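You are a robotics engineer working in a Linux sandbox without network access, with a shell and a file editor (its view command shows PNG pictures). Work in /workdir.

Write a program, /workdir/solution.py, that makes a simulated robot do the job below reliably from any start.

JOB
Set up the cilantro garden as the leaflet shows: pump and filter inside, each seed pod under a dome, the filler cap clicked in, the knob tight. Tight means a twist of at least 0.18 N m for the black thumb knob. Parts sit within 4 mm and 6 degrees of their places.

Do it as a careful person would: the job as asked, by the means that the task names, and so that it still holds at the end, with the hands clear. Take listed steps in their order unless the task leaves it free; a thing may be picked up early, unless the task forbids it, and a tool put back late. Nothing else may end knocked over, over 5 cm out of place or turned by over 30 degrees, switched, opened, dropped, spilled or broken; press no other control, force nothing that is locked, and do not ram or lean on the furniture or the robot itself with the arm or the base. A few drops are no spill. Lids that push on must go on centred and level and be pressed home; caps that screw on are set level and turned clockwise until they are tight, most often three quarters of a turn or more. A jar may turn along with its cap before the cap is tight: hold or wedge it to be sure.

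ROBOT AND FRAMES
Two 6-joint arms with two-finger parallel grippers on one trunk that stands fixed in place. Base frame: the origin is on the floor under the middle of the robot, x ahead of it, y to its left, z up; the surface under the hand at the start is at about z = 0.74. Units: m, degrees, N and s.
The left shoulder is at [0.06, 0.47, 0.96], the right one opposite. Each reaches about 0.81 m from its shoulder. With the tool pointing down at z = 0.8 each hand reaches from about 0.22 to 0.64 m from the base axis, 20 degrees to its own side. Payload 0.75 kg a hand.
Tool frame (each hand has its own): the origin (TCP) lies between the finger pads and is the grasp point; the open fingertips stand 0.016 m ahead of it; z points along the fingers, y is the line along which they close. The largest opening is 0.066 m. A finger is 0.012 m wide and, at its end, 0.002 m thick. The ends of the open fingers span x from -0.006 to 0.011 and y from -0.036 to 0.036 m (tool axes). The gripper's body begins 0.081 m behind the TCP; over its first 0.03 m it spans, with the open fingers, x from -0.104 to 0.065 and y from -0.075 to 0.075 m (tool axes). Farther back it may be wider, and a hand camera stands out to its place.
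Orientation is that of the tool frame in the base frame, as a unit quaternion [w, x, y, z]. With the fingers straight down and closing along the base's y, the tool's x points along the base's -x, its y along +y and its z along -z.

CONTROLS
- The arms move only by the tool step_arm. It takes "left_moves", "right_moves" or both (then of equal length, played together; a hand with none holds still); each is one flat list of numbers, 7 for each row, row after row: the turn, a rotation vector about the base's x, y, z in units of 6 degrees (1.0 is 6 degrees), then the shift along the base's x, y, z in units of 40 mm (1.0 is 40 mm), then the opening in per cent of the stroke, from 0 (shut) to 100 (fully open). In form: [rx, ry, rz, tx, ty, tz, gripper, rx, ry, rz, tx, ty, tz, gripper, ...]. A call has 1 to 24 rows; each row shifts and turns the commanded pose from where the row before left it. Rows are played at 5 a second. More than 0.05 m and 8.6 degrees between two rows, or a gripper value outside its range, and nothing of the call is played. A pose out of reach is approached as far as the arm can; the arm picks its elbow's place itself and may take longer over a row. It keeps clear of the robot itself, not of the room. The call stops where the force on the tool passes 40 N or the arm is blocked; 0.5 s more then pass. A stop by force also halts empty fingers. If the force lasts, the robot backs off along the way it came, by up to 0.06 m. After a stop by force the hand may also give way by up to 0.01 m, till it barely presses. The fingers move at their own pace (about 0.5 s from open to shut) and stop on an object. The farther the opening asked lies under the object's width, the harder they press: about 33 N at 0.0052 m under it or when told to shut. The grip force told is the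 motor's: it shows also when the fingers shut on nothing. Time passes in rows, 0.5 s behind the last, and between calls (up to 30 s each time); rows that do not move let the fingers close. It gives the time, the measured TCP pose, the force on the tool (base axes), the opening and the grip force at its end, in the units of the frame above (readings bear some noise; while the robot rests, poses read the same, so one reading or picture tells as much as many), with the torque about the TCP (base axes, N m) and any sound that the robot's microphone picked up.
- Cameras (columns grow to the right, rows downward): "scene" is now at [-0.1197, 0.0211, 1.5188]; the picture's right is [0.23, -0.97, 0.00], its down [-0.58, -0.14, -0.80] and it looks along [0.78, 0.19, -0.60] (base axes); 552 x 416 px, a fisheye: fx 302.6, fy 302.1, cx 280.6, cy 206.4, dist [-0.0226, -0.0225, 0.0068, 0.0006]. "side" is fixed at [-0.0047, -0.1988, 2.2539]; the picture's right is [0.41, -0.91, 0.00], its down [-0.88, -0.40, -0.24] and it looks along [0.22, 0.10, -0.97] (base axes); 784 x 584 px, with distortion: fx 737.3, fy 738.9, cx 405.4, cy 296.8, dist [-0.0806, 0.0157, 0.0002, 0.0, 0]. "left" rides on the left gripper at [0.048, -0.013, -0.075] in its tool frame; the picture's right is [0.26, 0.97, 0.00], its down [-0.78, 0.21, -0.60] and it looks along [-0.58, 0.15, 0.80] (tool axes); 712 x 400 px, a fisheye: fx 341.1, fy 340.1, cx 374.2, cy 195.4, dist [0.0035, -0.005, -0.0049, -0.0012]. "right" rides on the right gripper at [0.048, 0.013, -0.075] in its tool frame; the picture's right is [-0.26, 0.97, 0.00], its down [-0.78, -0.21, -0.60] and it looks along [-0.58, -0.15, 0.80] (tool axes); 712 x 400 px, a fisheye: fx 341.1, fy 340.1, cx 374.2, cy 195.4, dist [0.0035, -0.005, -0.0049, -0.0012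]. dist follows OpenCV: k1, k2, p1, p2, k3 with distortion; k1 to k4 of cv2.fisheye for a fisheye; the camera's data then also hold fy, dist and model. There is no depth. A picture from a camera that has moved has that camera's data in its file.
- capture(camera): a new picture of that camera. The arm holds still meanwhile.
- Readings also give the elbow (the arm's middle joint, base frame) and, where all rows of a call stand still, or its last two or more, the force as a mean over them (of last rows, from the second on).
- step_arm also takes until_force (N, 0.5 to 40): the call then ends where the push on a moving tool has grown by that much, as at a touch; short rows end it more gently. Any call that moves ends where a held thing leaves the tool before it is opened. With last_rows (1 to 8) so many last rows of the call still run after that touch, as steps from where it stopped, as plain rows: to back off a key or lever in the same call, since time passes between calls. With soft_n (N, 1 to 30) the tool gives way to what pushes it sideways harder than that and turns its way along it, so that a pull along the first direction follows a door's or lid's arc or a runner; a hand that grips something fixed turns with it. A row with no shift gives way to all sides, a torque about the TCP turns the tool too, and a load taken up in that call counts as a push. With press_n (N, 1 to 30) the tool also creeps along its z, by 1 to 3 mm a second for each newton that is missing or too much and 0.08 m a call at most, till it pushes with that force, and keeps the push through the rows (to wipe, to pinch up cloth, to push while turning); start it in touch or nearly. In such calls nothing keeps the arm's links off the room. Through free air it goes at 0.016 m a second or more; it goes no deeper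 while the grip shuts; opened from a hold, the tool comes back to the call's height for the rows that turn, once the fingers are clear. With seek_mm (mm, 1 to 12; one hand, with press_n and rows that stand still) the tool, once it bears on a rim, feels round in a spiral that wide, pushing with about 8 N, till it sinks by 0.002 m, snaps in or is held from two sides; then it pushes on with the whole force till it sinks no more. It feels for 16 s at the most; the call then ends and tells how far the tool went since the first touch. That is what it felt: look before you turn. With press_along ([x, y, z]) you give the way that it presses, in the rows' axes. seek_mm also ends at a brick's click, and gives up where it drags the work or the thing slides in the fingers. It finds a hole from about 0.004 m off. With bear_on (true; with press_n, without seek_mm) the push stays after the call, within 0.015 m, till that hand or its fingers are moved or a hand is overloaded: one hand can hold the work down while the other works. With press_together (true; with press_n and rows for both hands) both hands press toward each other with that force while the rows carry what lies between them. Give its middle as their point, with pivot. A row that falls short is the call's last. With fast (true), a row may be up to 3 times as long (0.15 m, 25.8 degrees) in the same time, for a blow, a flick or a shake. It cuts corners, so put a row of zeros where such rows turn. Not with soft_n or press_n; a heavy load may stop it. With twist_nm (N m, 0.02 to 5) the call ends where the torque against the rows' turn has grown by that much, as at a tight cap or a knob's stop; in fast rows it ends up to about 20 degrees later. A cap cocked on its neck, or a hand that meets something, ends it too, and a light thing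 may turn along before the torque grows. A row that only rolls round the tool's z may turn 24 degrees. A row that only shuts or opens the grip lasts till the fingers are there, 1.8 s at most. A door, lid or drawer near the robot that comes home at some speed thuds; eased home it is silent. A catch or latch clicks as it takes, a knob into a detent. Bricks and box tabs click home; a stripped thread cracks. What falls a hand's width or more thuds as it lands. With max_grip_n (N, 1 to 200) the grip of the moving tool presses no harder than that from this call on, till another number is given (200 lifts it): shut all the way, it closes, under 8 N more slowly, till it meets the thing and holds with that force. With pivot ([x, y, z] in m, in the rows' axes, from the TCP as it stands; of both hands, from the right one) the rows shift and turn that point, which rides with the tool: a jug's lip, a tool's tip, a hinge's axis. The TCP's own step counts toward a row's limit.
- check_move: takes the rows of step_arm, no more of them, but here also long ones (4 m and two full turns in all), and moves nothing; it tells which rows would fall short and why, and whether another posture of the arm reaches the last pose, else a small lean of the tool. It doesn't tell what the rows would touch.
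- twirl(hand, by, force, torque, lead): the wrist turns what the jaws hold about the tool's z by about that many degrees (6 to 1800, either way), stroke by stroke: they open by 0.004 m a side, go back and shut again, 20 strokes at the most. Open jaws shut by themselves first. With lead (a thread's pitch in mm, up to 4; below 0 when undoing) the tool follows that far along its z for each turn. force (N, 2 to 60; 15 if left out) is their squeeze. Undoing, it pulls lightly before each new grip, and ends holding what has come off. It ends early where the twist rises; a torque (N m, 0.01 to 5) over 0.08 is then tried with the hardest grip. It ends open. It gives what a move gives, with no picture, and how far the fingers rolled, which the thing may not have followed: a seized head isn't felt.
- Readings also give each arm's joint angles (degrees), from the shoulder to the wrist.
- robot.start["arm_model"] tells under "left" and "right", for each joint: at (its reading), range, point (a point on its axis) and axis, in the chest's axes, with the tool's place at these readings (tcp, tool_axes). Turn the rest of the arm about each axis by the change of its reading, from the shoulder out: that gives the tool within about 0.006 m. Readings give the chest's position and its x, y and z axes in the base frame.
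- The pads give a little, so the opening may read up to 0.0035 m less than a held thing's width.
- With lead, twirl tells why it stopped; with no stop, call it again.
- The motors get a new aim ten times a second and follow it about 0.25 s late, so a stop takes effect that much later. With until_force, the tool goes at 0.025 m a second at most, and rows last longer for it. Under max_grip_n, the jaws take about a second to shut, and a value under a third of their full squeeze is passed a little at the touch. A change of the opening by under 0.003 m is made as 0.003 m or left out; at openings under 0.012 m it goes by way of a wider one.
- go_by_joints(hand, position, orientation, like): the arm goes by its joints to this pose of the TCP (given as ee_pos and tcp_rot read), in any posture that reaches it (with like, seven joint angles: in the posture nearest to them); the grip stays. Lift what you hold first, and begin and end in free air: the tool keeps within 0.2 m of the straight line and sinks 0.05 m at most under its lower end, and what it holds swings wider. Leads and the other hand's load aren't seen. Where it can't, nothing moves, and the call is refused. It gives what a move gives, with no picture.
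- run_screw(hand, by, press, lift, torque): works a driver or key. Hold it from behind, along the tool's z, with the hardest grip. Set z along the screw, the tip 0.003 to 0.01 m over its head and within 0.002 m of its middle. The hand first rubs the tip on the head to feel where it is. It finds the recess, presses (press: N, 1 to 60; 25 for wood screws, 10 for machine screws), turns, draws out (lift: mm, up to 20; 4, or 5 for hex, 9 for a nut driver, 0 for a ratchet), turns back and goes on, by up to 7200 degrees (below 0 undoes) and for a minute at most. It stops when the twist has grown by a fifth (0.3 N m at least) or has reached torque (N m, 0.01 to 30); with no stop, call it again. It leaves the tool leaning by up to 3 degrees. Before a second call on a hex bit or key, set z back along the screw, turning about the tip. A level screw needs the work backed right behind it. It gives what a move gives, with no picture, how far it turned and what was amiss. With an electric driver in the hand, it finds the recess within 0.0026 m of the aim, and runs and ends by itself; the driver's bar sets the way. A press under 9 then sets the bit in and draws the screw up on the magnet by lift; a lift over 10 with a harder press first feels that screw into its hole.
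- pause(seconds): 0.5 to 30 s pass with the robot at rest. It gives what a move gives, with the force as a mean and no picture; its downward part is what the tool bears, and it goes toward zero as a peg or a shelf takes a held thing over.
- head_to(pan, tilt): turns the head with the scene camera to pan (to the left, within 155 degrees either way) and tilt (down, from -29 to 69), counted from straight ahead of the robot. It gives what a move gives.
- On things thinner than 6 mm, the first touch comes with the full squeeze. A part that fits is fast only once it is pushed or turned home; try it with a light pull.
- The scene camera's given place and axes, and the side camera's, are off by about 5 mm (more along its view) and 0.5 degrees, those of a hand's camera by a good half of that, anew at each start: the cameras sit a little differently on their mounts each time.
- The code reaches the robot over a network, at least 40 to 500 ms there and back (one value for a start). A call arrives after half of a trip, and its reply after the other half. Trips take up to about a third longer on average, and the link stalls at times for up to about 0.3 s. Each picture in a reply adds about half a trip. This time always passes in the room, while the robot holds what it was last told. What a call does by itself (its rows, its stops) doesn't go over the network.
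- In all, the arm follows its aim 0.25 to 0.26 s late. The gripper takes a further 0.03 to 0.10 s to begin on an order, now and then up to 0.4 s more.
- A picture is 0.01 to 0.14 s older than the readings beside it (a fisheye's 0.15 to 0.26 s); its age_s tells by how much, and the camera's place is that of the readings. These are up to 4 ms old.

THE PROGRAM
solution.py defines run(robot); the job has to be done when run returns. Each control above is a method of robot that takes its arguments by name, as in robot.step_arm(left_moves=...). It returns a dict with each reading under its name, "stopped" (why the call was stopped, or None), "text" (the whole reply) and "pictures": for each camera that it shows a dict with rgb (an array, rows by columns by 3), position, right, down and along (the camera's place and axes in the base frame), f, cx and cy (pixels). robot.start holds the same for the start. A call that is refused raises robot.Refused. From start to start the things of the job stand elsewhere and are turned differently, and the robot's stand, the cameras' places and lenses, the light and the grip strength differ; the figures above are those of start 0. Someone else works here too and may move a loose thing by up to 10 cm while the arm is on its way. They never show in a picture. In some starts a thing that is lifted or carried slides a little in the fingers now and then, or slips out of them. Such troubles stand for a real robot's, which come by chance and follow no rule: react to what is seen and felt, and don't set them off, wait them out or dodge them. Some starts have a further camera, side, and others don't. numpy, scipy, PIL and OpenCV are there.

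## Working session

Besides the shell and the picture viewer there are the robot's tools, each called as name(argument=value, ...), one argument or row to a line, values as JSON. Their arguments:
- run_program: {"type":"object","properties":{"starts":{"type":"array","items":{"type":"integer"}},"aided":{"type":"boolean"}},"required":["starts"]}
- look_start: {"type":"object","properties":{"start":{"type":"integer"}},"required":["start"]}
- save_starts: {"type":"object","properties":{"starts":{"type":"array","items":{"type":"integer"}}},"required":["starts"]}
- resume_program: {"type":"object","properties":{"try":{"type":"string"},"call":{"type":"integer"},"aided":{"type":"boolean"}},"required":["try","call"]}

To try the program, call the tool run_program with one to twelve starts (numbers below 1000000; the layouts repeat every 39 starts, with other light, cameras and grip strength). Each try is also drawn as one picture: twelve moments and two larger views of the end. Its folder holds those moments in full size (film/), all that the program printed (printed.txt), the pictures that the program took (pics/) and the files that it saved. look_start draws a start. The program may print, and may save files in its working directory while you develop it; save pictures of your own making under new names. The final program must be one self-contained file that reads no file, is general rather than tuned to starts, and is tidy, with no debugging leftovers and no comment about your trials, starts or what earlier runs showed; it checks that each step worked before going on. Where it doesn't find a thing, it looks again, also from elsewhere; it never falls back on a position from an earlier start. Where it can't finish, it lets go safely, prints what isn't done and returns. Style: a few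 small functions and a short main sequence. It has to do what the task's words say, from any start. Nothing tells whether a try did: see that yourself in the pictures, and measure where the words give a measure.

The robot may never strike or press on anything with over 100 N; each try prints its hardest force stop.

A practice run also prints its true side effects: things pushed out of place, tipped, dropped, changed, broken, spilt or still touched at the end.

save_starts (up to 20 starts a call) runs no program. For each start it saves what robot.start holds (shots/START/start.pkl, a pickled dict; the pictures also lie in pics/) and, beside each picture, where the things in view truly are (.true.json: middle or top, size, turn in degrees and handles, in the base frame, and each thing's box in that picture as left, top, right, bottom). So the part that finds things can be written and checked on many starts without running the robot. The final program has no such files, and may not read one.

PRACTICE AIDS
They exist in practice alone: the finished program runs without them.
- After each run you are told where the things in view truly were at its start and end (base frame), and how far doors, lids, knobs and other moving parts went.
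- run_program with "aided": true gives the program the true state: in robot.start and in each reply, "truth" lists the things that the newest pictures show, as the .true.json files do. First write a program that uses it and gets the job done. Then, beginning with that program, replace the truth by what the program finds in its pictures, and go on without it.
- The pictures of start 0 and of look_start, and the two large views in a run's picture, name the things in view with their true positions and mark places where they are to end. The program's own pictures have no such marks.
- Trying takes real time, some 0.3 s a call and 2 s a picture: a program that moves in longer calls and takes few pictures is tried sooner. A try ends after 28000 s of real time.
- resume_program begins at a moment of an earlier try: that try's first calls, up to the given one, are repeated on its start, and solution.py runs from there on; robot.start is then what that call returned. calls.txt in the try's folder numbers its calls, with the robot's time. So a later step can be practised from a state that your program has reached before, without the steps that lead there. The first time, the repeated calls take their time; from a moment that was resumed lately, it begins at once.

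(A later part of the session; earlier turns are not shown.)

```bash
cd /workdir/dev; cat src/1* src/2*
```

```text
"""Sets up the cilantro garden. Lengths are in m (shapes in mm), angles in degrees, poses are 4 x 4."""
import itertools

import cv2
import numpy as np
from numpy.linalg import inv, norm

TABLE = 0.74


# ---------------------------------------------------------------- geometry

def pose(at=(0, 0, 0), turn=(0, 0, 0)):
    T = np.eye(4)
    T[:3, :3], T[:3, 3] = cv2.Rodrigues(np.radians(np.array(turn, float)))[0], at
    return T


def spin(axis, angles):
    """Turns about one axis, for one angle or an array of them."""
    a, (i, j) = np.radians(angles), ((1, 2), (2, 0), (0, 1))[axis]
    T = np.tile(np.eye(4), np.shape(a) + (1, 1))
    T[..., i, i] = T[..., j, j] = np.cos(a)
    T[..., j, i], T[..., i, j] = np.sin(a), -np.sin(a)
    return T


def twist(x):
    return pose(x[:3], x[3:])


def untwist(T):
    axis = np.array([T[2, 1] - T[1, 2], T[0, 2] - T[2, 0], T[1, 0] - T[0, 1]])
    return np.r_[T[:3, 3], unit(axis) * np.degrees(np.arctan2(norm(axis), np.trace(T[:3, :3]) - 1))]


def apply(T, points):
    return np.asarray(points) @ T[:3, :3].T + T[:3, 3]


def unit(v):
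    return v / (norm(v, axis=-1, keepdims=True) + 1e-15)


def raised(T, height):
    return pose((0, 0, height)) @ T


def backed(T, way):
    return T @ pose((0, 0, -way))


def heading(T):
    return np.degrees(np.arctan2(T[..., 1, 0], T[..., 0, 0]))


def lean(T):
    return np.degrees(np.arccos(np.clip(T[..., 2, 2], -1, 1)))


def grid(*axes):
    return np.stack(np.meshgrid(*axes, indexing="ij"), -1).reshape(-1, len(axes))


def box(x, y, z0, z1, length, width, solid=True):
    return False, solid, x, y, z0, z1, length / 2, width / 2


def cone(x, y, z0, z1, bottom, top=None, solid=True):
    return True, solid, x, y, z0, z1, bottom / 2, (top or bottom) / 2


class Shape:
    """A solid made of boxes and cones that are added in turn, or cut away together with all above them."""

    def __init__(self, *pieces, step=2.0, smooth=False):
        self.pieces, self.step, self.smooth = pieces, step, smooth
        self.hulls = [self.creases(*piece)[0] / 1000 for piece in pieces if piece[1]]
        points, ways = np.hstack([self.creases(*piece) for piece in pieces])
        across = np.where(np.abs(ways[:, 2:]) > 0.5, [1.0, 0, 0], [0, 0, 1.0])[:, None]
        turns = (np.arange(8)[:, None] + 0.5) * np.pi / 4
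        around = across * np.cos(turns) + np.cross(ways[:, None], across) * np.sin(turns)
        inside = self.distance((points[:, None] + 0.3 * around) / 1000) < 0
        keep = (inside.sum(1) > 0) & (inside.sum(1) < (5 if smooth else 4))
        self.points, self.ways = points[keep] / 1000, ways[keep]
        self.outward = -unit((around * inside[..., None]).sum(1))[keep]
        self.low, self.high = self.points.min(0), self.points.max(0)
        cells = grid(*(np.linspace(a, b, int((b - a) / max(0.0018, step / 2500)) + 2) for a, b in zip(self.low, self.high)))
        self.skin = cells[np.abs(self.distance(cells) + 0.0006) < 0.0011]
        self.middle = self.skin.mean(0)
        self.radius = norm(self.points - self.middle, axis=1).max()

    def creases(self, is_round, _, x, y, z0, z1, a, b):
        """Points on the edges of one piece, and the ways those edges run."""
        edges = []
        for z, r in ((z0, a), (z1, b)) if is_round else ():
            t = np.linspace(0, 2 * np.pi, int(2 * np.pi * r / self.step) + 8, endpoint=False)
            edges.append([np.c_[x + r * np.cos(t), y + r * np.sin(t), z + 0 * t], np.c_[-np.sin(t), np.cos(t), 0 * t]])
        half = np.array([a, b, (z1 - z0) / 2])
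        for axis in () if is_round else range(3):
            count = max(1, int(2 * half[axis] / self.step))
            spots = np.roll(grid((2 * np.arange(count) + 1) / count - 1, (-1, 1), (-1, 1)), axis, 1)
            edges.append([[x, y, (z0 + z1) / 2] + half * spots, 0 * spots + np.eye(3)[axis]])
        return np.hstack(edges)

    def distance(self, points):
        X, Y, Z = np.moveaxis(np.asarray(points, np.float32) * 1000, -1, 0)
        out = np.full(X.shape, 1e4, np.float32)
        for is_round, solid, x, y, z0, z1, a, b in self.pieces:
            if is_round:
                d = np.sqrt((X - x) ** 2 + (Y - y) ** 2) - (a + (b - a) * np.clip((Z - z0) / (z1 - z0), 0, 1))
            else:
                d = np.maximum(np.abs(X - x) - a, np.abs(Y - y) - b)
            d = np.maximum(d, (np.maximum(z0 - Z, Z - z1) if solid else z0 - Z) - 0.001)
            out = np.minimum(out, d) if solid else np.maximum(out, -d)
        return out / 1000

    def blocks(self, points, ways):
        steps = np.geomspace(0.0008, min(0.16, 2 * self.radius), 56)[:, None]
        return (self.distance(points[:, None] + ways[:, None] * steps) < -1e-4).any(1)

    def outline(self, eye):
        """The edges and the cones' flanks that an eye sees: points, and the ways they run."""
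        edges = [[self.points, self.ways, self.outward]]
        for is_round, solid, x, y, z0, z1, a, b in self.pieces:
            e = eye * 1000 - [x, y, z0]
            cos = (a + (b - a) / (z1 - z0) * e[2]) / np.hypot(e[0], e[1])
            for sign in (-1, 1) if is_round and solid and abs(cos) < 1 else ():
                t = np.arctan2(e[1], e[0]) + sign * np.arccos(cos)
                out, count = np.array([np.cos(t), np.sin(t), 0]), max(1, int((z1 - z0) / self.step))
                flank = (b - a) * out + [0, 0, z1 - z0]
                spots = ([x, y, z0] + a * out + flank * (np.arange(count)[:, None] + 0.5) / count) / 1000
                edges.append([spots, 0 * spots + unit(flank), 0 * spots + out])
        points, ways, outward = np.hstack(edges)
        hidden = self.blocks(points + outward * 1e-4, unit(eye - points))
        if self.smooth:
            hidden |= self.blocks(points + outward * 1e-4, unit(points - eye))
        return points[~hidden], ways[~hidden]


# ---------------------------------------------------------------- the parts

class Kind:
    """A kind of part; all figures are in mm, in its own frame.

    It looks the same at folds turns about its z, and can lie at the turns rests (usually at the first). It belongs
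    at homes on the part of the kind on, sinks by depth into its seat, is pushed with push (N) and is let go drop
    above home, or by leeway higher. A grip is a point, the heading of the fingers there (0: they close along y) and the width."""

    def __init__(self, name, colours, folds, shape, on=None, homes=((0, 0, 0),), grips=(), depth=0, push=1.5, drop=0,
                 leeway=2.5, entries=(), squeeze=200, rests=((0, 0, 0),)):
        self.name, self.colours, self.shape, self.on = name, colours.split(), shape, on
        self.turns = spin(2, np.arange(folds) * 360 / folds)
        self.rests = [raised(T, -apply(T, shape.points)[:, 2].min()) for T in (pose(turn=turn) for turn in rests)]
        self.homes = [pose(np.array(home) / 1000) for home in homes]
        self.depth, self.drop, self.leeway = depth / 1000, drop / 1000, leeway / 1000
        self.push, self.squeeze, self.entries = push, squeeze, entries
        self.grips = [(pose(np.array(at) / 1000, (0, 0, yaw + flip)), width / 1000)
                      for *at, yaw, width in grips for flip in (0, 180)[:1 + folds % 2]]


def tipping(angle):
    """The rests of a round part: upright, on its flank at this angle, and upside down."""
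    return (0, 0, 0), (angle, 0, 0), (180, 0, 0)


def entry(height, corner, tilts, aside=2.2, firm=1.2):
    """The way into a close fit that begins at this height above home: poses, and the force at each.

    The part dips one corner in, clear of the walls by aside (below 0 for a hole that goes over a peg), slides
    that corner against the walls with the force firm, and comes upright along them."""
    pivot, way = pose((*np.array(corner) / 1000, 0)), np.sign(corner) * np.sign(aside)
    turn = np.array([-tilts[1], tilts[0], 0])
    return [(pose((*(-way * np.abs(aside) * clear / 1000), max(0, height - sunk) / 1000)) @ pivot @ pose(turn=turn * tilt) @ inv(pivot),
             np.r_[way * across, -downward])
            for sunk, clear, tilt, across, downward in ((-3, 1, 1, 0, 0), (3, 1, 1, 0, 0), (3.5, -0.3, 1, firm, 0.5),
                                                        (5, 0, 0, 0.7 * firm, 1.5), (6, 0, 0, 0, 2))]


def sideways(steps, edge, height):
    """An entry along y instead of downward, with the part's edge at this y ahead and at this height."""
    frame = pose((0, edge / 1000, 0), (90, 0, 0))
    return [(raised(frame @ T @ inv(frame), height / 1000), frame[:3, :3] @ force) for T, force in steps]


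ROUND = 24
FACES = (0, 0, 0), (90, 0, 0), (0, 90, 0)
HOLES = (116, -116, 60, -60)
TANK = Kind("tank", "white clear", 1, Shape(
    box(0, 0, 0, 68, 304, 119.6), box(0, 0, 66, 68, 293.4, 109, False), box(0, 0, 13, 66, 281.4, 109, False),
    box(0, 43, 13, 80, 38, 23), box(0, 44.1, 42, 80, 27, 14.7, False), box(0, -15, 13, 24, 76, 42),
    box(-12, -15, 13, 24, 45, 35, False), box(24, -15, 13, 24, 21, 35, False), step=4))
PUMP = Kind("pump", "dark", 2, Shape(box(0, 0, 0, 33, 44, 34), cone(0, 0, 33, 43.5, 9)),
            TANK, [(-12, -15, 13)], [(0, 0, z, *how) for z in (22, 27) for how in ((0, 34), (90, 44))], depth=11, push=6,
            entries=[entry(11, (22, 17), (5.5, 7))], rests=FACES)
FILTER = Kind("filter", "blue", 2, Shape(box(0, 0, 0, 37.3, 20, 34)),
              TANK, [(24, -15, 13)], [(0, 0, z, *how) for z in (24, 30) for how in ((0, 34), (90, 20))], depth=11, push=6,
              entries=[entry(11, (10, 17), (9, 6))], squeeze=15, rests=FACES)
DECK = Kind("deck", "green", 1, Shape(
    box(0, 0, 0, 7.7, 291, 107), box(0, -7.5, 7.7, 29.3, 13, 48), box(0, 50, 0, 7.7, 40, 40, False),
    *(cone(x, 8, 0, 7.7, 34.6, solid=False) for x in HOLES),
    cone(-88, -35, 0, 7.7, 16.8, solid=False), cone(88, -35, 0, 7.7, 21.6, solid=False), step=3),
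    TANK, [(0, 0, 66)], [(0, -1, z, 90, 14) for z in (17.5, 20)], depth=14, push=6,
    entries=[sideways(entry(22, (20, 0), (12, 0), -2.5), 53.5, 7), entry(2, (145.5, 53.5), (1, 2.5), 2)])
BASKET = Kind("basket", "dark", ROUND, Shape(
    cone(0, 0, 0, 34, 25, 33.4), cone(0, 0, 34, 43.8, 41), cone(0, 0, 4, 43.8, 20, 27.8, False)),
    DECK, [(x, 8, -26.3) for x in HOLES], [(0, 0, 36, 0, 41)], depth=34, drop=8, leeway=4, squeeze=20, rests=tipping(77))
POD = Kind("pod", "brown", ROUND, Shape(cone(0, 0, 0, 46.3, 20.6, 26.2)),
           DECK, [(x, 8, -22.7) for x in HOLES], [(0, 0, 36, 0, 25.5)], depth=40, drop=13, leeway=4, squeeze=15,
           rests=tipping(86.5))
DOME = Kind("dome", "clear", ROUND, Shape(
    cone(0, 0, 0, 27, 48), cone(0, 0, 27, 31, 48, 43.5), cone(0, 0, 31, 35, 43.5, 32), cone(0, 0, 35, 37.7, 32, 15),
    smooth=True), DECK, [(x, 8, 7.7) for x in HOLES], [(0, 0, 16, 0, 47.5)], depth=16, drop=1, leeway=5, squeeze=15,
    entries=[entry(10, (22, 0), (9, 0), -2)], rests=tipping(90))
GAUGE = Kind("gauge", "red", ROUND, Shape(cone(0, 0, 0, 41, 16), cone(0, 0, 41, 55, 24)),
             DECK, [(-88, -35, -33.3)], [(0, 0, 46, 0, 24)], depth=41, drop=5, leeway=4, entries=[entry(41, (8, 0), (11, 0))],
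             rests=tipping(84.5))
CAP = Kind("cap", "blue", ROUND, Shape(cone(0, 0, 0, 8, 20), cone(0, 0, 8, 19, 28.2)),
           DECK, [(88, -35, 0.5)], [(0, 0, 15, 0, 28)], depth=7.5, push=22, entries=[entry(7.2, (10, 0), (6, 0), 1.5)],
           rests=tipping(90))
POST = Kind("post", "white clear", 2, Shape(
    box(0, 0, 0, 150, 26.2, 14), box(0, 0, 150, 163.5, 18.2, 10), cone(0, 0, 163.5, 179, 5.5), step=3),
    TANK, [(0, 44.1, 42)], [(0, y, z, 90, 26) for y in (-1.5, 1.5) for z in (90, 110)] + [(0, 0, 100, 0, 14)],
    depth=38, push=6, entries=[entry(38, (13.1, 7), (7, 10))], rests=FACES[1:])
LAMP = Kind("lamp", "white", 1, Shape(
    box(0, -41.5, 0, 11, 250, 51), box(0, -0.85, 0, 14.5, 44, 30.3), box(0, 0, 0, 14.5, 19.1, 11.2, False), step=2.5),
    POST, [(0, 0, 150)], [(0, -5, 8.5, 90, 44), (-40, -41.5, 8, 0, 51), (40, -41.5, 8, 0, 51)], depth=29, push=6,
    entries=[entry(14.3, (9.6, 5.5), (7, 5), -1.5)])
KNOB = Kind("knob", "dark", ROUND, Shape(cone(0, 0, 0, 5, 21), cone(0, 0, 5, 15.5, 30)),
            LAMP, [(0, 0, 14.5)], [(-2.5, 0, 8.5, 0, 30)], depth=15, push=3, leeway=9, rests=tipping(90))
BLOCK = Kind("block", "tan", 4, Shape(box(0, 0, 0, 24, 44, 44), cone(0, 0, 3, 24, 18, solid=False)))
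PLATE = Kind("plate", "", 1, Shape(box(0, 0, 0, 53, 360, 1200), step=50))
KINDS = [(DECK,), (TANK,), (LAMP,), (POST,), (GAUGE,), (FILTER, CAP), (PUMP, BASKET, KNOB), (POD,), (DOME,), (BLOCK,)]
STEPS = [PUMP, FILTER, DECK, BASKET, POD, DOME, GAUGE, CAP, POST, LAMP, KNOB]
```

resume_program(
  try="031_start87",
  call=341,
  aided=true,
)

```text
start 87: the program ran to its end; ended at 790 s after 168 calls; force stops 0; side effects: herb dome2 is still touched; picture: runs/032_start87/film.png
truly, at the start (base frame, m): garden tank middle [0.427, 0.03, 0.78], turned -90.0 degrees; water pump middle [0.633, 0.193, 0.762], turned -51.0 degrees; blue filter middle [0.228, 0.486, 0.759], turned 164.0 degrees; green deck middle [0.249, 0.027, 0.755], turned -95.0 degrees; net basket middle [0.454, -0.238, 0.762], turned -133.0 degrees; cilantro seed pod middle [0.388, -0.378, 0.764], turned -36.0 degrees; clear dome middle [0.569, -0.04, 0.759], turned -158.0 degrees; net basket middle [0.545, -0.423, 0.762], turned -66.0 degrees; cilantro seed pod middle [0.472, -0.161, 0.764], turned -2.0 degrees; clear dome middle [0.265, -0.349, 0.759], turned 147.0 degrees; net basket middle [0.49, -0.345, 0.762], turned -137.0 degrees; cilantro seed pod middle [0.55, -0.131, 0.764], turned 22.0 degrees; clear dome middle [0.373, -0.231, 0.759], turned -66.0 degrees; net basket middle [0.39, -0.505, 0.762], turned 77.0 degrees; cilantro seed pod middle [0.412, -0.154, 0.764], turned -168.0 degrees; clear dome middle [0.291, -0.223, 0.759], turned -68.0 degrees
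truly, at the end (base frame, m): garden tank middle [0.315, 0.035, 0.78], turned -88.0 degrees; water pump middle [0.299, 0.047, 0.774], turned -88.0 degrees; blue filter middle [0.3, 0.011, 0.771], turned -88.0 degrees; green deck middle [0.314, 0.035, 0.821], turned -88.0 degrees; net basket middle [0.323, -0.025, 0.802], turned -102.0 degrees; cilantro seed pod middle [0.326, -0.082, 0.808], turned 0.0 degrees; clear dome middle [0.569, -0.04, 0.759], turned -158.0 degrees; net basket middle [0.319, 0.151, 0.802], turned 42.0 degrees; cilantro seed pod middle [0.32, 0.151, 0.808], turned 0.0 degrees; clear dome middle [0.265, -0.349, 0.759], turned 147.0 degrees; net basket middle [0.325, -0.082, 0.802], turned -104.0 degrees; cilantro seed pod middle [0.32, 0.093, 0.808], turned 53.0 degrees; clear dome middle [0.325, -0.081, 0.864], turned -54.0 degrees; net basket middle [0.32, 0.094, 0.802], turned -42.0 degrees; cilantro seed pod middle [0.324, -0.025, 0.808], turned -151.0 degrees; clear dome middle [0.291, -0.223, 0.759], turned -68.0 degrees
```

```bash
cd /workdir/dev; cat src/3* src/4*
```

```text
# ---------------------------------------------------------------- pictures

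# Colours against the table's wood, as logarithms of red / green, green / blue and green.
TONES = [("wood", 0, 0, 0), ("wood", 0.01, -0.02, -0.25), ("wood", 0, 0, 0.17), ("wood", -0.08, -0.08, 0.2),
         ("wood", 0.02, 0.02, -0.45), ("tan", -0.06, 0.01, 0.3), ("tan", -0.01, 0.11, -0.2),
         ("white", -0.26, -0.3, 0.65), ("white", -0.26, -0.32, 0.3), ("white", -0.28, -0.3, 1),
         ("clear", -0.21, -0.17, 0.25), ("dark", -0.2, -0.28, -0.55), ("dark", -0.16, -0.22, -1),
         ("dark", -0.19, -0.24, -0.2), ("brown", -0.05, -0.13, -0.45), ("brown", -0.05, -0.14, -0.1),
         ("red", 0.7, -0.25, -0.4),
         ("green", -0.65, 0.15, 0.38), ("green", -0.5, 0.12, 0),
         ("blue", -0.55, -0.75, 0), ("blue", -0.42, -0.55, -0.5), ("blue", -0.33, -0.47, 0.05)]


class View:
    """One fisheye picture, the pose of its camera and the mask of what is not covered."""

    def __init__(self, picture):
        self.lens, self.rgb = picture, picture["rgb"]
        self.pose = np.eye(4)
        self.pose[:3] = np.c_[picture["right"], picture["down"], picture["along"], picture["position"]]
        self.pose = twist(untwist(self.pose))
        self.height, self.width = self.rgb.shape[:2]
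        vivid = cv2.transform(self.soft(), np.eye(3) - 0.4 / 3)
        self.slopes = [np.int16(cv2.Sobel(vivid, cv2.CV_32F, *way, scale=16)) for way in ((1, 0), (0, 1))]
        self.grain = float(np.median(norm(self.slopes[0][::3, ::3], axis=2)))
        self.free = np.zeros((self.height, self.width), np.uint8)
        cv2.circle(self.free, (int(picture["cx"]), int(picture["cy"])), int(1.04 * picture["f"]), 1, -1)
        self.free[:3] = self.free[-3:] = self.free[:, :3] = self.free[:, -3:] = 0
        self.edge_maps = self.tones = None

    def soft(self):
        return cv2.GaussianBlur(self.rgb.astype(np.float32), (0, 0), 0.9)

    def warp(self, angle):
        return np.polyval([*self.lens["dist"][::-1], 1], np.minimum(angle ** 2, 1.7))

    def project(self, points):
        x, y, z = np.moveaxis(apply(inv(self.pose), points), -1, 0)
        radius = np.hypot(x, y) + 1e-12
        angle = np.arctan2(radius, z)
        scale, lens = angle * self.warp(angle) / radius, self.lens
        return np.stack([lens["cx"] + lens["f"] * x * scale, lens["cy"] + lens["fy"] * y * scale], -1)

    def ground(self, pixels, z):
        """Where the rays of these pixels meet the height z."""
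        flat = (np.asarray(pixels, float) - [self.lens["cx"], self.lens["cy"]]) / [self.lens["f"], self.lens["fy"]]
        angle = radius = norm(flat, axis=-1, keepdims=True)
        for _ in range(6):
            angle = radius / self.warp(angle)
        rays = np.concatenate([unit(flat) * np.sin(angle), np.cos(angle)], -1) @ self.pose[:3, :3].T
        return self.pose[:3, 3] + rays * (z - self.pose[2, 3]) / np.minimum(rays[..., 2:], -0.01)

    def sample(self, image, pixels):
        flat = np.asarray(pixels, np.float32).reshape(-1, 2)
        rows = np.resize(flat, (len(flat) // 512 + 1, 512, 2))
        values = cv2.remap(image, rows, None, cv2.INTER_LINEAR).reshape(-1, *image.shape[2:])
        return values[:len(flat)].reshape(np.shape(pixels)[:-1] + image.shape[2:])

    def coloured(self, *names):
        """The mask of the pixels that have one of these colours."""
        if self.tones is None:
            logs = np.log(self.soft() + 8)
            warmth = logs[..., 0] - logs[..., 2]
            warm = (self.free > 0) & (warmth > 0.35) & (logs[..., 0] - logs[..., 1] < 0.5) & (logs[..., 1] > 4)
            usual = np.median(logs[warm], 0) if warm.sum() > 2000 else np.log(np.float32([128, 98, 72]))
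            wood = np.float32((self.free > 0) & (np.abs(warmth - usual[0] + usual[2]) < 0.2) & (logs[..., 1] > usual[1] - 0.45))[..., None]
            near = cv2.blur(cv2.blur(np.dstack([logs * wood, wood]), (61, 61)), (61, 61))
            r, g, b = np.moveaxis(logs - (near[..., :3] + 0.002 * usual) / (near[..., 3:] + 0.002), -1, 0)
            self.tones, least = np.zeros_like(self.free), np.inf
            for k, (_, x, y, z) in enumerate(TONES):
                off = (r - g - x) ** 2 + (g - b - y) ** 2 + 0.16 * (g - z) ** 2
                self.tones[off < least], least = k, np.minimum(least, off)
        return np.uint8([tone[0] in names for tone in TONES])[self.tones]

    def silhouette(self, shape, T):
        mask, eye = np.zeros_like(self.free), self.pose[:3, 3]
        for points in shape.hulls:
            rays = apply(T, points) - eye
            rays = unit(rays[cv2.convexHull(np.float32(rays[:, :2] / np.minimum(rays[:, 2:], -0.005)), returnPoints=False)])
            rim = rays + (np.roll(rays, -1, 0) - rays) * np.arange(8)[:, None] / 8
            cv2.fillPoly(mask, [np.int32(self.project(eye + rim.reshape(-1, 3)) * 4)], 1, shift=2)
        return mask

    def match(self, kind, T, shown):
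        """How much more of a kind's colour lies inside its outline at T than around it, where the mask shown is set."""
        inside, colour = self.silhouette(kind.shape, T), self.coloured(*kind.colours)
        around = cv2.dilate(inside, np.ones((9, 9))) - cv2.dilate(inside, np.ones((3, 3)))
        inner, outer = ((colour * part * shown).sum() / ((part * shown).sum() + 1) for part in (inside, around))
        return max(0, inner - outer)

    def cover(self, corners):
        """Masks out the convex body with these corners."""
        share = np.linspace(0, 1, 7 if len(corners) < 20 else 1)[:, None, None, None]
        points = corners if len(share) == 1 else corners[:, None] * share + corners * (1 - share)
        hull = cv2.convexHull(np.clip(self.project(points.reshape(-1, 3)), -2000, 2000).astype(np.int32))
        cv2.fillConvexPoly(self.free, hull, 0)
        cv2.polylines(self.free, [hull], True, 0, 7)

    def contrast(self, gx, gy, a, b):
        """How plainly (0 to 1) an edge with the normal (a, b) shows in these slopes."""
        across, along = gx * a + gy * b, gy * a - gx * b
        g = np.sqrt(np.einsum("...i,...i", across, across)) - np.sqrt(np.einsum("...i,...i", along, along))
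        return np.maximum(g, 0) / (np.abs(g) + 4 * self.grain)

    def normals(self, points, ways):
        pixels = self.project(points)
        way = unit(self.project(points + ways * 1e-4) - pixels)
        return pixels, np.c_[-way[:, 1], way[:, 0]]

    def rates(self, points, frame):
        """The shift in pixels of the points for each unit of a twist in this frame."""
        axes = frame[:3, :3].T
        moves = np.concatenate([axes + 0 * points[:, None],
                                np.cross(np.radians(axes), (points - frame[:3, 3])[:, None]) * 1000], 1)
        shifts = self.project(points[:, None] + moves * 1e-5) - self.project(points)[:, None]
        return np.swapaxes(shifts, 1, 2) * ([1e5] * 3 + [1e2] * 3)

    def nearest_edges(self, pixels, normals, reach):
        """How far along each normal the picture has an edge, and how plain that is."""
        steps = np.arange(-reach - 0.5, reach + 0.6, 0.5)
        line = pixels[:, None] + normals[:, None] * steps[:, None]
        g = self.contrast(*(self.sample(s, line) for s in self.slopes), *normals.T[..., None, None])
        peaks = g[:, 1:-1] * (g[:, 1:-1] >= g[:, :-2]) * (g[:, 1:-1] > g[:, 2:])
        i, k = np.arange(len(g)), np.argmax(peaks * np.exp(-(steps[1:-1] / reach) ** 2), 1)
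        a, b, c = g[i, k], g[i, k + 1], g[i, k + 2]
        offsets = steps[k + 1] + 0.25 * np.clip((a - c) / (a - 2 * b + c - 1e-6), -1, 1)
        return offsets, np.clip(2 * peaks[i, k] - 0.4, 0, 1)

    def search(self, points, ways, frame, span, fine=2.0):
        """The twist within span that lays these edges best on the picture's."""
        if self.edge_maps is None:
            turns = np.arange(8, dtype=np.float32) * np.pi / 8
            self.edge_maps = np.array([np.uint8(255 * np.where(self.free, cv2.GaussianBlur(self.contrast(
                *self.slopes, np.cos(t), np.sin(t)), (0, 0), 0.8), 0.15)) for t in turns])
        some = np.linspace(0, len(points) - 1, min(200, len(points))).astype(int)
        (pixels, normals), rates = self.normals(points[some], ways[some]), self.rates(points[some], frame)
        counts = np.ceil(np.array(span) * np.sqrt((rates ** 2).sum(1).mean(0)) / fine).astype(int)
        twists = grid(*(np.linspace(-a, a, 2 * n + 1) for a, n in zip(span, counts)))
        kinds, scores = np.round(np.arctan2(normals[:, 1], normals[:, 0]) * 8 / np.pi).astype(int) % 8, []
        for batch in np.array_split(twists, len(twists) // 2000 + 1):
            u, v = (np.clip(batch @ rates[:, k].T + pixels[:, k] + 0.5, 0, size - 1).astype(int)
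                    for k, size in enumerate((self.width, self.height)))
            scores.append(self.edge_maps[kinds, v, u].mean(1))
        return twists[np.argmax(np.concatenate(scores))]

    def edges(self, shape, T, hidden=None):
        """The edges of a shape at T that should show, in the base frame."""
        points, ways = shape.outline(apply(inv(T), self.pose[:3, 3]))
        points, ways = apply(T, points), ways @ T[:3, :3].T
        shown = self.sample(self.free, self.project(points)) > 0
        if hidden:
            shown[shown] = ~hidden(points[shown], self.pose[:3, 3])
        return points[shown], ways[shown]

    def fit(self, shape, T, doubt, span=None, hidden=None, frame=None, reaches=(4, 3, 2, 2, 1.5)):
        """Moves a shape onto its edges in the picture, by a twist in frame that stays near doubt.

        Gives the pose, the share of its edges that were found and the information matrix."""
        frame = pose(T[:3, 3]) if frame is None else frame
        prior, x = (np.array(doubt) + 1e-7) ** -2, np.zeros(6)
        for k, reach in enumerate(((None,) if span else ()) + reaches):
            move = frame @ twist(x) @ inv(frame)
            if k in (0, 1 if span else 0, 3):
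                points, ways = self.edges(shape, move @ T, hidden)
                points, ways = apply(inv(move), points), ways @ move[:3, :3]
            if len(points) < 12:
                return T, 0.0, np.zeros((6, 6))
            if reach is None:
                x = self.search(points, ways, frame, span)
                continue
            pixels, normals = self.normals(apply(move, points), ways @ move[:3, :3].T)
            offsets, plain = self.nearest_edges(pixels, normals, reach)
            J, step = np.einsum("ni,nij->nj", normals, self.rates(apply(move, points), frame @ pose(x[:3]))), np.zeros(6)
            for _ in range(4):
                weighted = J.T * plain / (4 + ((offsets - J @ step) * 6 / reach) ** 2)
                step = np.linalg.solve(weighted @ J + np.diag(prior), weighted @ offsets - prior * x)
            x = x + step
        return frame @ twist(x) @ inv(frame) @ T, np.mean(plain * (np.abs(offsets - J @ step) < 1)), weighted @ J


FINGER_EDGE = np.array([[14.8, 17.8, -19], [8.4, 0.15, 16.5], [-1.7, -0.15, 15.5], [-16.3, 4.1, -25.1]]) / 1000
FINGER = np.array([[8.4, 0, 16.5], [-1.7, 0, 15.5], [8.4, 2, 16.5], [-1.7, 2, 15.5],
                   [20, 5, -38], [-25, 6.5, -50], [20, 33, -48], [-25, 30, -50]]) / 1000
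KNUCKLE = np.array([[x, y, z] for y in (6, 33) for x, z in (
    (19, -39), (27, -42), (31, -47), (30, -55), (20, -60), (24, -80), (-25, -80), (-25, -50))]) / 1000


def both_fingers(points, gap):
    return [(points + [0, gap / 2, 0]) * [1, sign, 1] for sign in (-1, 1)]


class FingerEdges:
    def __init__(self, gap):
        corners = np.array(both_fingers(FINGER_EDGE, gap))
        sides = np.diff(corners, axis=1)[:, :, None]
        self.points = (corners[:, :-1, None] + sides * np.linspace(0.1, 0.9, 16)[:, None]).reshape(-1, 3)
        self.ways = np.repeat(unit(sides), 16, 2).reshape(-1, 3)

    def outline(self, _):
        return self.points, self.ways


def nominal_mount(side):
    s = SIGN[side]
    return twist(untwist(np.array([[0.2563 * s, -0.7756, -0.5769, 0.0483], [0.9666, 0.2059 * s, 0.1526 * s, -0.0128 * s],
                                   [0, -0.5967, 0.8025, -0.0745], [0, 0, 0, 1]])))


def true_mount(picture, side, gap):
    """The hand camera's pose in the frame of the fingers, from where they show in its picture."""
    view = View(picture)
    view.pose = nominal_mount(side)
    fingers, _, _ = view.fit(FingerEdges(gap), np.eye(4), [0.004] * 3 + [0.3] * 3, [0.009] * 3 + [0] * 3,
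                             frame=pose(view.pose[:3, 3]), reaches=(3, 2, 2, 1.5))
    return inv(fingers) @ view.pose


# ---------------------------------------------------------------- arms

SIGN = {"left": 1, "right": -1}
UPPER_ARM, FOREARM, WRIST = np.array([0.0595, 0, 0.3]), 0.3, 0.2
LOWEST = np.array([-130, -95, 21, -110, 12, -168])
HIGHEST = np.array([130, 68, 165, 110, 120, 168])
FRICTION, FRICTION_BY_REACH = np.array([0.24, 0.1, 0.34, 0.12, 0.1, 0.24]), np.array([0, 1.38, 0, 0, 0, 0])
SAG = np.array([0, 1.1, 1.1, 0, 0, 0])
STIFFNESS = np.array([80, 170, 225, 44, 87, 25])
DOUBT = np.array([0.8] * 3 + [2.0] * 3 + [0.001] * 3 + [0.3] * 3 + [0.002] * 3)
OPEN = 0.066
PAD, TIP = pose((0.003, 0, 0.011)), pose((0.003, 0, 0.016))
BODY = np.vstack([grid((-35, 0, 35), np.linspace(-75, 75, 7), (-81, -115)),
                  grid((-104, -80, -55), (-35, -12, 12, 35), (-81, -110, -140)),
                  grid((45, 65), (-30, 0, 30), (-65, -90, -115)),
                  grid((-40, 0, 40), (-40, 0, 40), (-150, -190, -230))]) / 1000


def shoulder(side):
    return np.array([0.06, 0.47 * SIGN[side], 0.96])


def forward(side, q):
    waist = spin(2, q[..., 0])
    forearm = waist @ spin(1, q[..., 1] + q[..., 2])
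    T = forearm @ spin(2, q[..., 3]) @ spin(1, q[..., 4]) @ spin(2, q[..., 5])
    elbow = shoulder(side) + (waist @ spin(1, q[..., 1]))[..., :3, :3] @ UPPER_ARM
    T[..., :3, 3] = elbow + forearm[..., :3, 2] * FOREARM + T[..., :3, 2] * WRIST
    return T


def backward(side, T):
    x, y, z = np.moveaxis(T[..., :3, 3] - T[..., :3, 2] * WRIST - shoulder(side), -1, 0)
    upper, offset = norm(UPPER_ARM), np.arctan2(UPPER_ARM[0], UPPER_ARM[2])
    bend = np.arccos(np.clip((x * x + y * y + z * z - upper ** 2 - FOREARM ** 2) / (2 * upper * FOREARM), -1, 1))
    slope = np.arctan2(np.hypot(x, y), z) - np.arctan2(FOREARM * np.sin(bend), upper + FOREARM * np.cos(bend))
    q = np.degrees([np.arctan2(y, x), slope - offset, bend + offset])
    W = spin(1, -q[1] - q[2]) @ spin(2, -q[0]) @ T
    wrist = np.degrees([np.arctan2(W[..., 1, 2], W[..., 0, 2]), np.radians(lean(W)),
                        np.arctan2(W[..., 2, 1], -W[..., 2, 0])])
    return np.moveaxis(np.concatenate([q, wrist]), 0, -1)


def give(side, q, force):
    """How far the joints' aims have to lead them for the tool to push with this force."""
    levers = (forward(side, q + 0.01 * np.eye(6)) - forward(side, q))[:, :3, 3] / np.radians(0.01)
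    return np.degrees(levers @ force / STIFFNESS)


def down(at, yaw=0, pitch=0):
    """The tool pointing down at a place, its fingers swung out by pitch toward the direction yaw."""
    return pose(at) @ spin(2, yaw) @ spin(1, 180 - np.asarray(pitch))


def hand_points(gap):
    """Points all over the gripper, in the tool's frame."""
    tip, base = (np.vstack([c, (c + c[[1, 3, 0, 2]]) / 2]) for c in (FINGER[:4], FINGER[4:]))
    finger = tip + (base - tip) * np.linspace(0, 1, 10)[:, None, None]
    return np.vstack(both_fingers(np.vstack([*finger, KNUCKLE]), gap) + [BODY])


def carried(T, points):
    """The points at each of many poses."""
    return points @ np.swapaxes(T[..., :3, :3], -1, -2) + T[..., None, :3, 3]


class Arm:
    """One arm, with the errors of its readings: six joint offsets, a tool offset and a base offset."""

    def __init__(self, robot, side):
        self.robot, self.side = robot, side
        self.errors, self.doubt, self.lead = np.zeros(15), DOUBT, np.zeros(6)
        self.opening, self.parked, self.clicked = 100.0, True, False
        self.meant = self.push = None
        self.axis = np.array([0, 0, -1.0])
        self.load = self.held = self.width = None
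        self.note(robot.start)
        self.mount = true_mount(robot.start["pictures"][side], side, self.gap)

    def note(self, reply):
        w, *axis = reply[self.side + "_tcp_rot"]
        turn = unit(np.array(axis)) * 2 * np.degrees(np.arctan2(norm(axis), w))
        self.q = backward(self.side, pose(reply[self.side + "_ee_pos"], turn))
        self.gap, self.reply = reply[self.side + "_finger_gap"], reply
        if self.push is None or reply.get("stopped"):
            self.meant, self.push = self.q, None
        if reply.get("stopped"):
            self.axis = forward(self.side, self.q)[:3, 2]
        self.clicked |= "snap" in str(reply.get("heard"))
        self.force = np.array(reply.get(self.side + "_mean force") or reply[self.side + "_force"])
        return reply

    def hand(self, q=None, errors=None):
        """Where the tool truly is at these joint readings."""
        q, e = self.q if q is None else q, self.errors if errors is None else errors
        return pose(e[12:]) @ forward(self.side, q + e[:6]) @ twist(e[6:12])

    def camera(self, q, errors=None):
        return self.hand(q, errors) @ self.mount

    def joints(self, T):
        e = self.errors
        return backward(self.side, pose(-e[12:]) @ T @ inv(twist(e[6:12]))) - e[:6]

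    def play(self, path, pushes=None, **options):
        """Plays joint places as rows. A joint's aim leads it by its friction, so that it arrives.

        With pushes, the tool is in touch and pushes with these forces; its aim then does not follow the readings."""
        def aim(q, push):
            return forward(self.side, q + self.lead + (0 if push is None else give(self.side, q, push)))
        last, rows = self.meant, []
        old = aim(last, self.push)
        for q, self.push in zip(path, pushes or [None] * len(path)):
            friction = FRICTION + FRICTION_BY_REACH * norm((backed(forward(self.side, q), WRIST)[:3, 3] - shoulder(self.side))[:2])
            moved = np.abs(q - last) > np.where((q - last) * self.lead > 0, 0, 0.03 + friction / 12)
            self.lead, last = np.where(moved, np.sign(q - last) * friction, self.lead), np.where(moved, q, last)
            new = aim(last, self.push)
            row = np.r_[untwist(new @ inv(old))[3:] / 6, (new - old)[:3, 3] / 0.04]
            count = int(max(norm(row[:3]) / 1.4, norm(row[3:]) / 1.2)) + 1
            rows += [[*row / count, self.opening]] * count
            old, self.meant = new, last
        return self.send(rows, **options)

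    def send(self, rows, **options):
        for row in rows:
            self.axis = apply(pose(turn=np.multiply(row[:3], 6)), self.axis)
        for k in range(0, len(rows), 24):
            moves = {self.side + "_moves": [float(x) for x in np.ravel(rows[k:k + 24])]}
            if self.note(self.robot.step_arm(**moves, **options))["stopped"]:
                break
        return self.reply["stopped"]

    def rows(self, way, pace=0.04):
        """The joint places way(0) to way(1) in steps of at most pace, easing off at the end."""
        shares = np.linspace(0, 1, 25)
        T = forward(self.side, np.array([way(t) for t in shares]))
        steps = [max(norm((b - a)[:3, 3]) / pace, norm(untwist(inv(a) @ b)[3:]) / min(7, 1200 * pace))
                 for a, b in zip(T, T[1:])]
        length = np.r_[0, np.cumsum(steps)]
        marks = np.linspace(0, length[-1], int(length[-1]) + 2)[1:]
        if length[-1] * pace > 0.02:
            marks = np.r_[marks[:-1], length[-1] - 0.2 * marks[0], length[-1]]
        return [way(t) for t in np.interp(marks, length, shares)]

    def straight(self, start, end, pace=0.025):
        x = untwist(inv(start) @ end)
        return self.rows(lambda t: self.joints(start @ twist(x * t)), pace)

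    def curved(self, start, end, bow=0.0):
        """The way by the joints between two poses. It does not sag, and bows up and toward the shoulder by bow."""
        first, last = self.joints(start), self.joints(end)

        def way(t):
            T = self.hand(first + (last - first) * t)
            inward = unit((shoulder(self.side) - T[:3, 3]) * [1, 1, 0]) + [0, 0, 0.5]
            T = raised(T, max(0, start[2, 3] + (end - start)[2, 3] * t - T[2, 3]))
            return self.joints(pose(inward * bow * np.sin(np.pi * t)) @ T)
        return self.rows(way)

    def line(self, *poses, pace=0.025, **options):
        starts = (self.hand(self.meant),) + poses
        return self.play(sum((self.straight(a, b, pace) for a, b in zip(starts, poses)), []), **options)

    def work(self, *steps, pace=0.003, **options):
        """Goes through poses in touch with something; each step is a pose and the force to push with there."""
        path, pushes, start = [], [np.zeros(3) if self.push is None else self.push], self.hand(self.meant)
        for T, force in steps:
            rows = self.straight(start, T, pace)
            rows += rows[-1:] * int(norm(force - pushes[-1]) / 5 + 1)
            pushes += [*np.linspace(pushes[-1], force, len(rows))[1:], np.array(force, float)]
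            path, start = path + rows, T
        return self.play(path, pushes[1:], **options)

    def settle(self, T, within=0.001, tries=3):
        for _ in range(tries):
            now = self.hand()
            if norm((T - now)[:3, 3] * [1, 1, 0.6]) < within and norm(untwist(inv(now) @ T)[3:]) < within * 800:
                break
            self.line(T)

    def anchor(self):
        """Gives the arm its aim anew, so that the aim's axis is known: round it, the wrist alone can roll."""
        aim = forward(self.side, self.q - SAG)
        half, self.axis = cv2.Rodrigues(aim[:3, :3])[0].ravel() / 2, aim[:3, 2]
        self.note(self.robot.go_by_joints(hand=self.side, position=aim[:3, 3].tolist(),
                                          orientation=np.r_[np.cos(norm(half)), unit(half) * np.sin(norm(half))].tolist()))

    def roll(self, angle, step, **options):
        count, self.push = int(abs(angle) / step) + 1, None
        return self.send([[*self.axis * angle / count / 6, 0, 0, 0, self.opening]] * count, **options)

    def torque(self):
        """The twist with which the tool turns its load clockwise."""
        return -np.array(self.reply[self.side + "_torque"]) @ self.hand()[:3, 2]

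    def shift(self, way, count=1, **options):
        """Moves the aim by this much, wherever the tool has got to."""
        return self.send([[0, 0, 0, *np.array(way) / count / 0.04, self.opening]] * count, **options)

    def spread(self, gap, **options):
        self.opening = float(np.clip(100 * gap / OPEN, 0, 100))
        return self.shift((0, 0, 0), **options)
```

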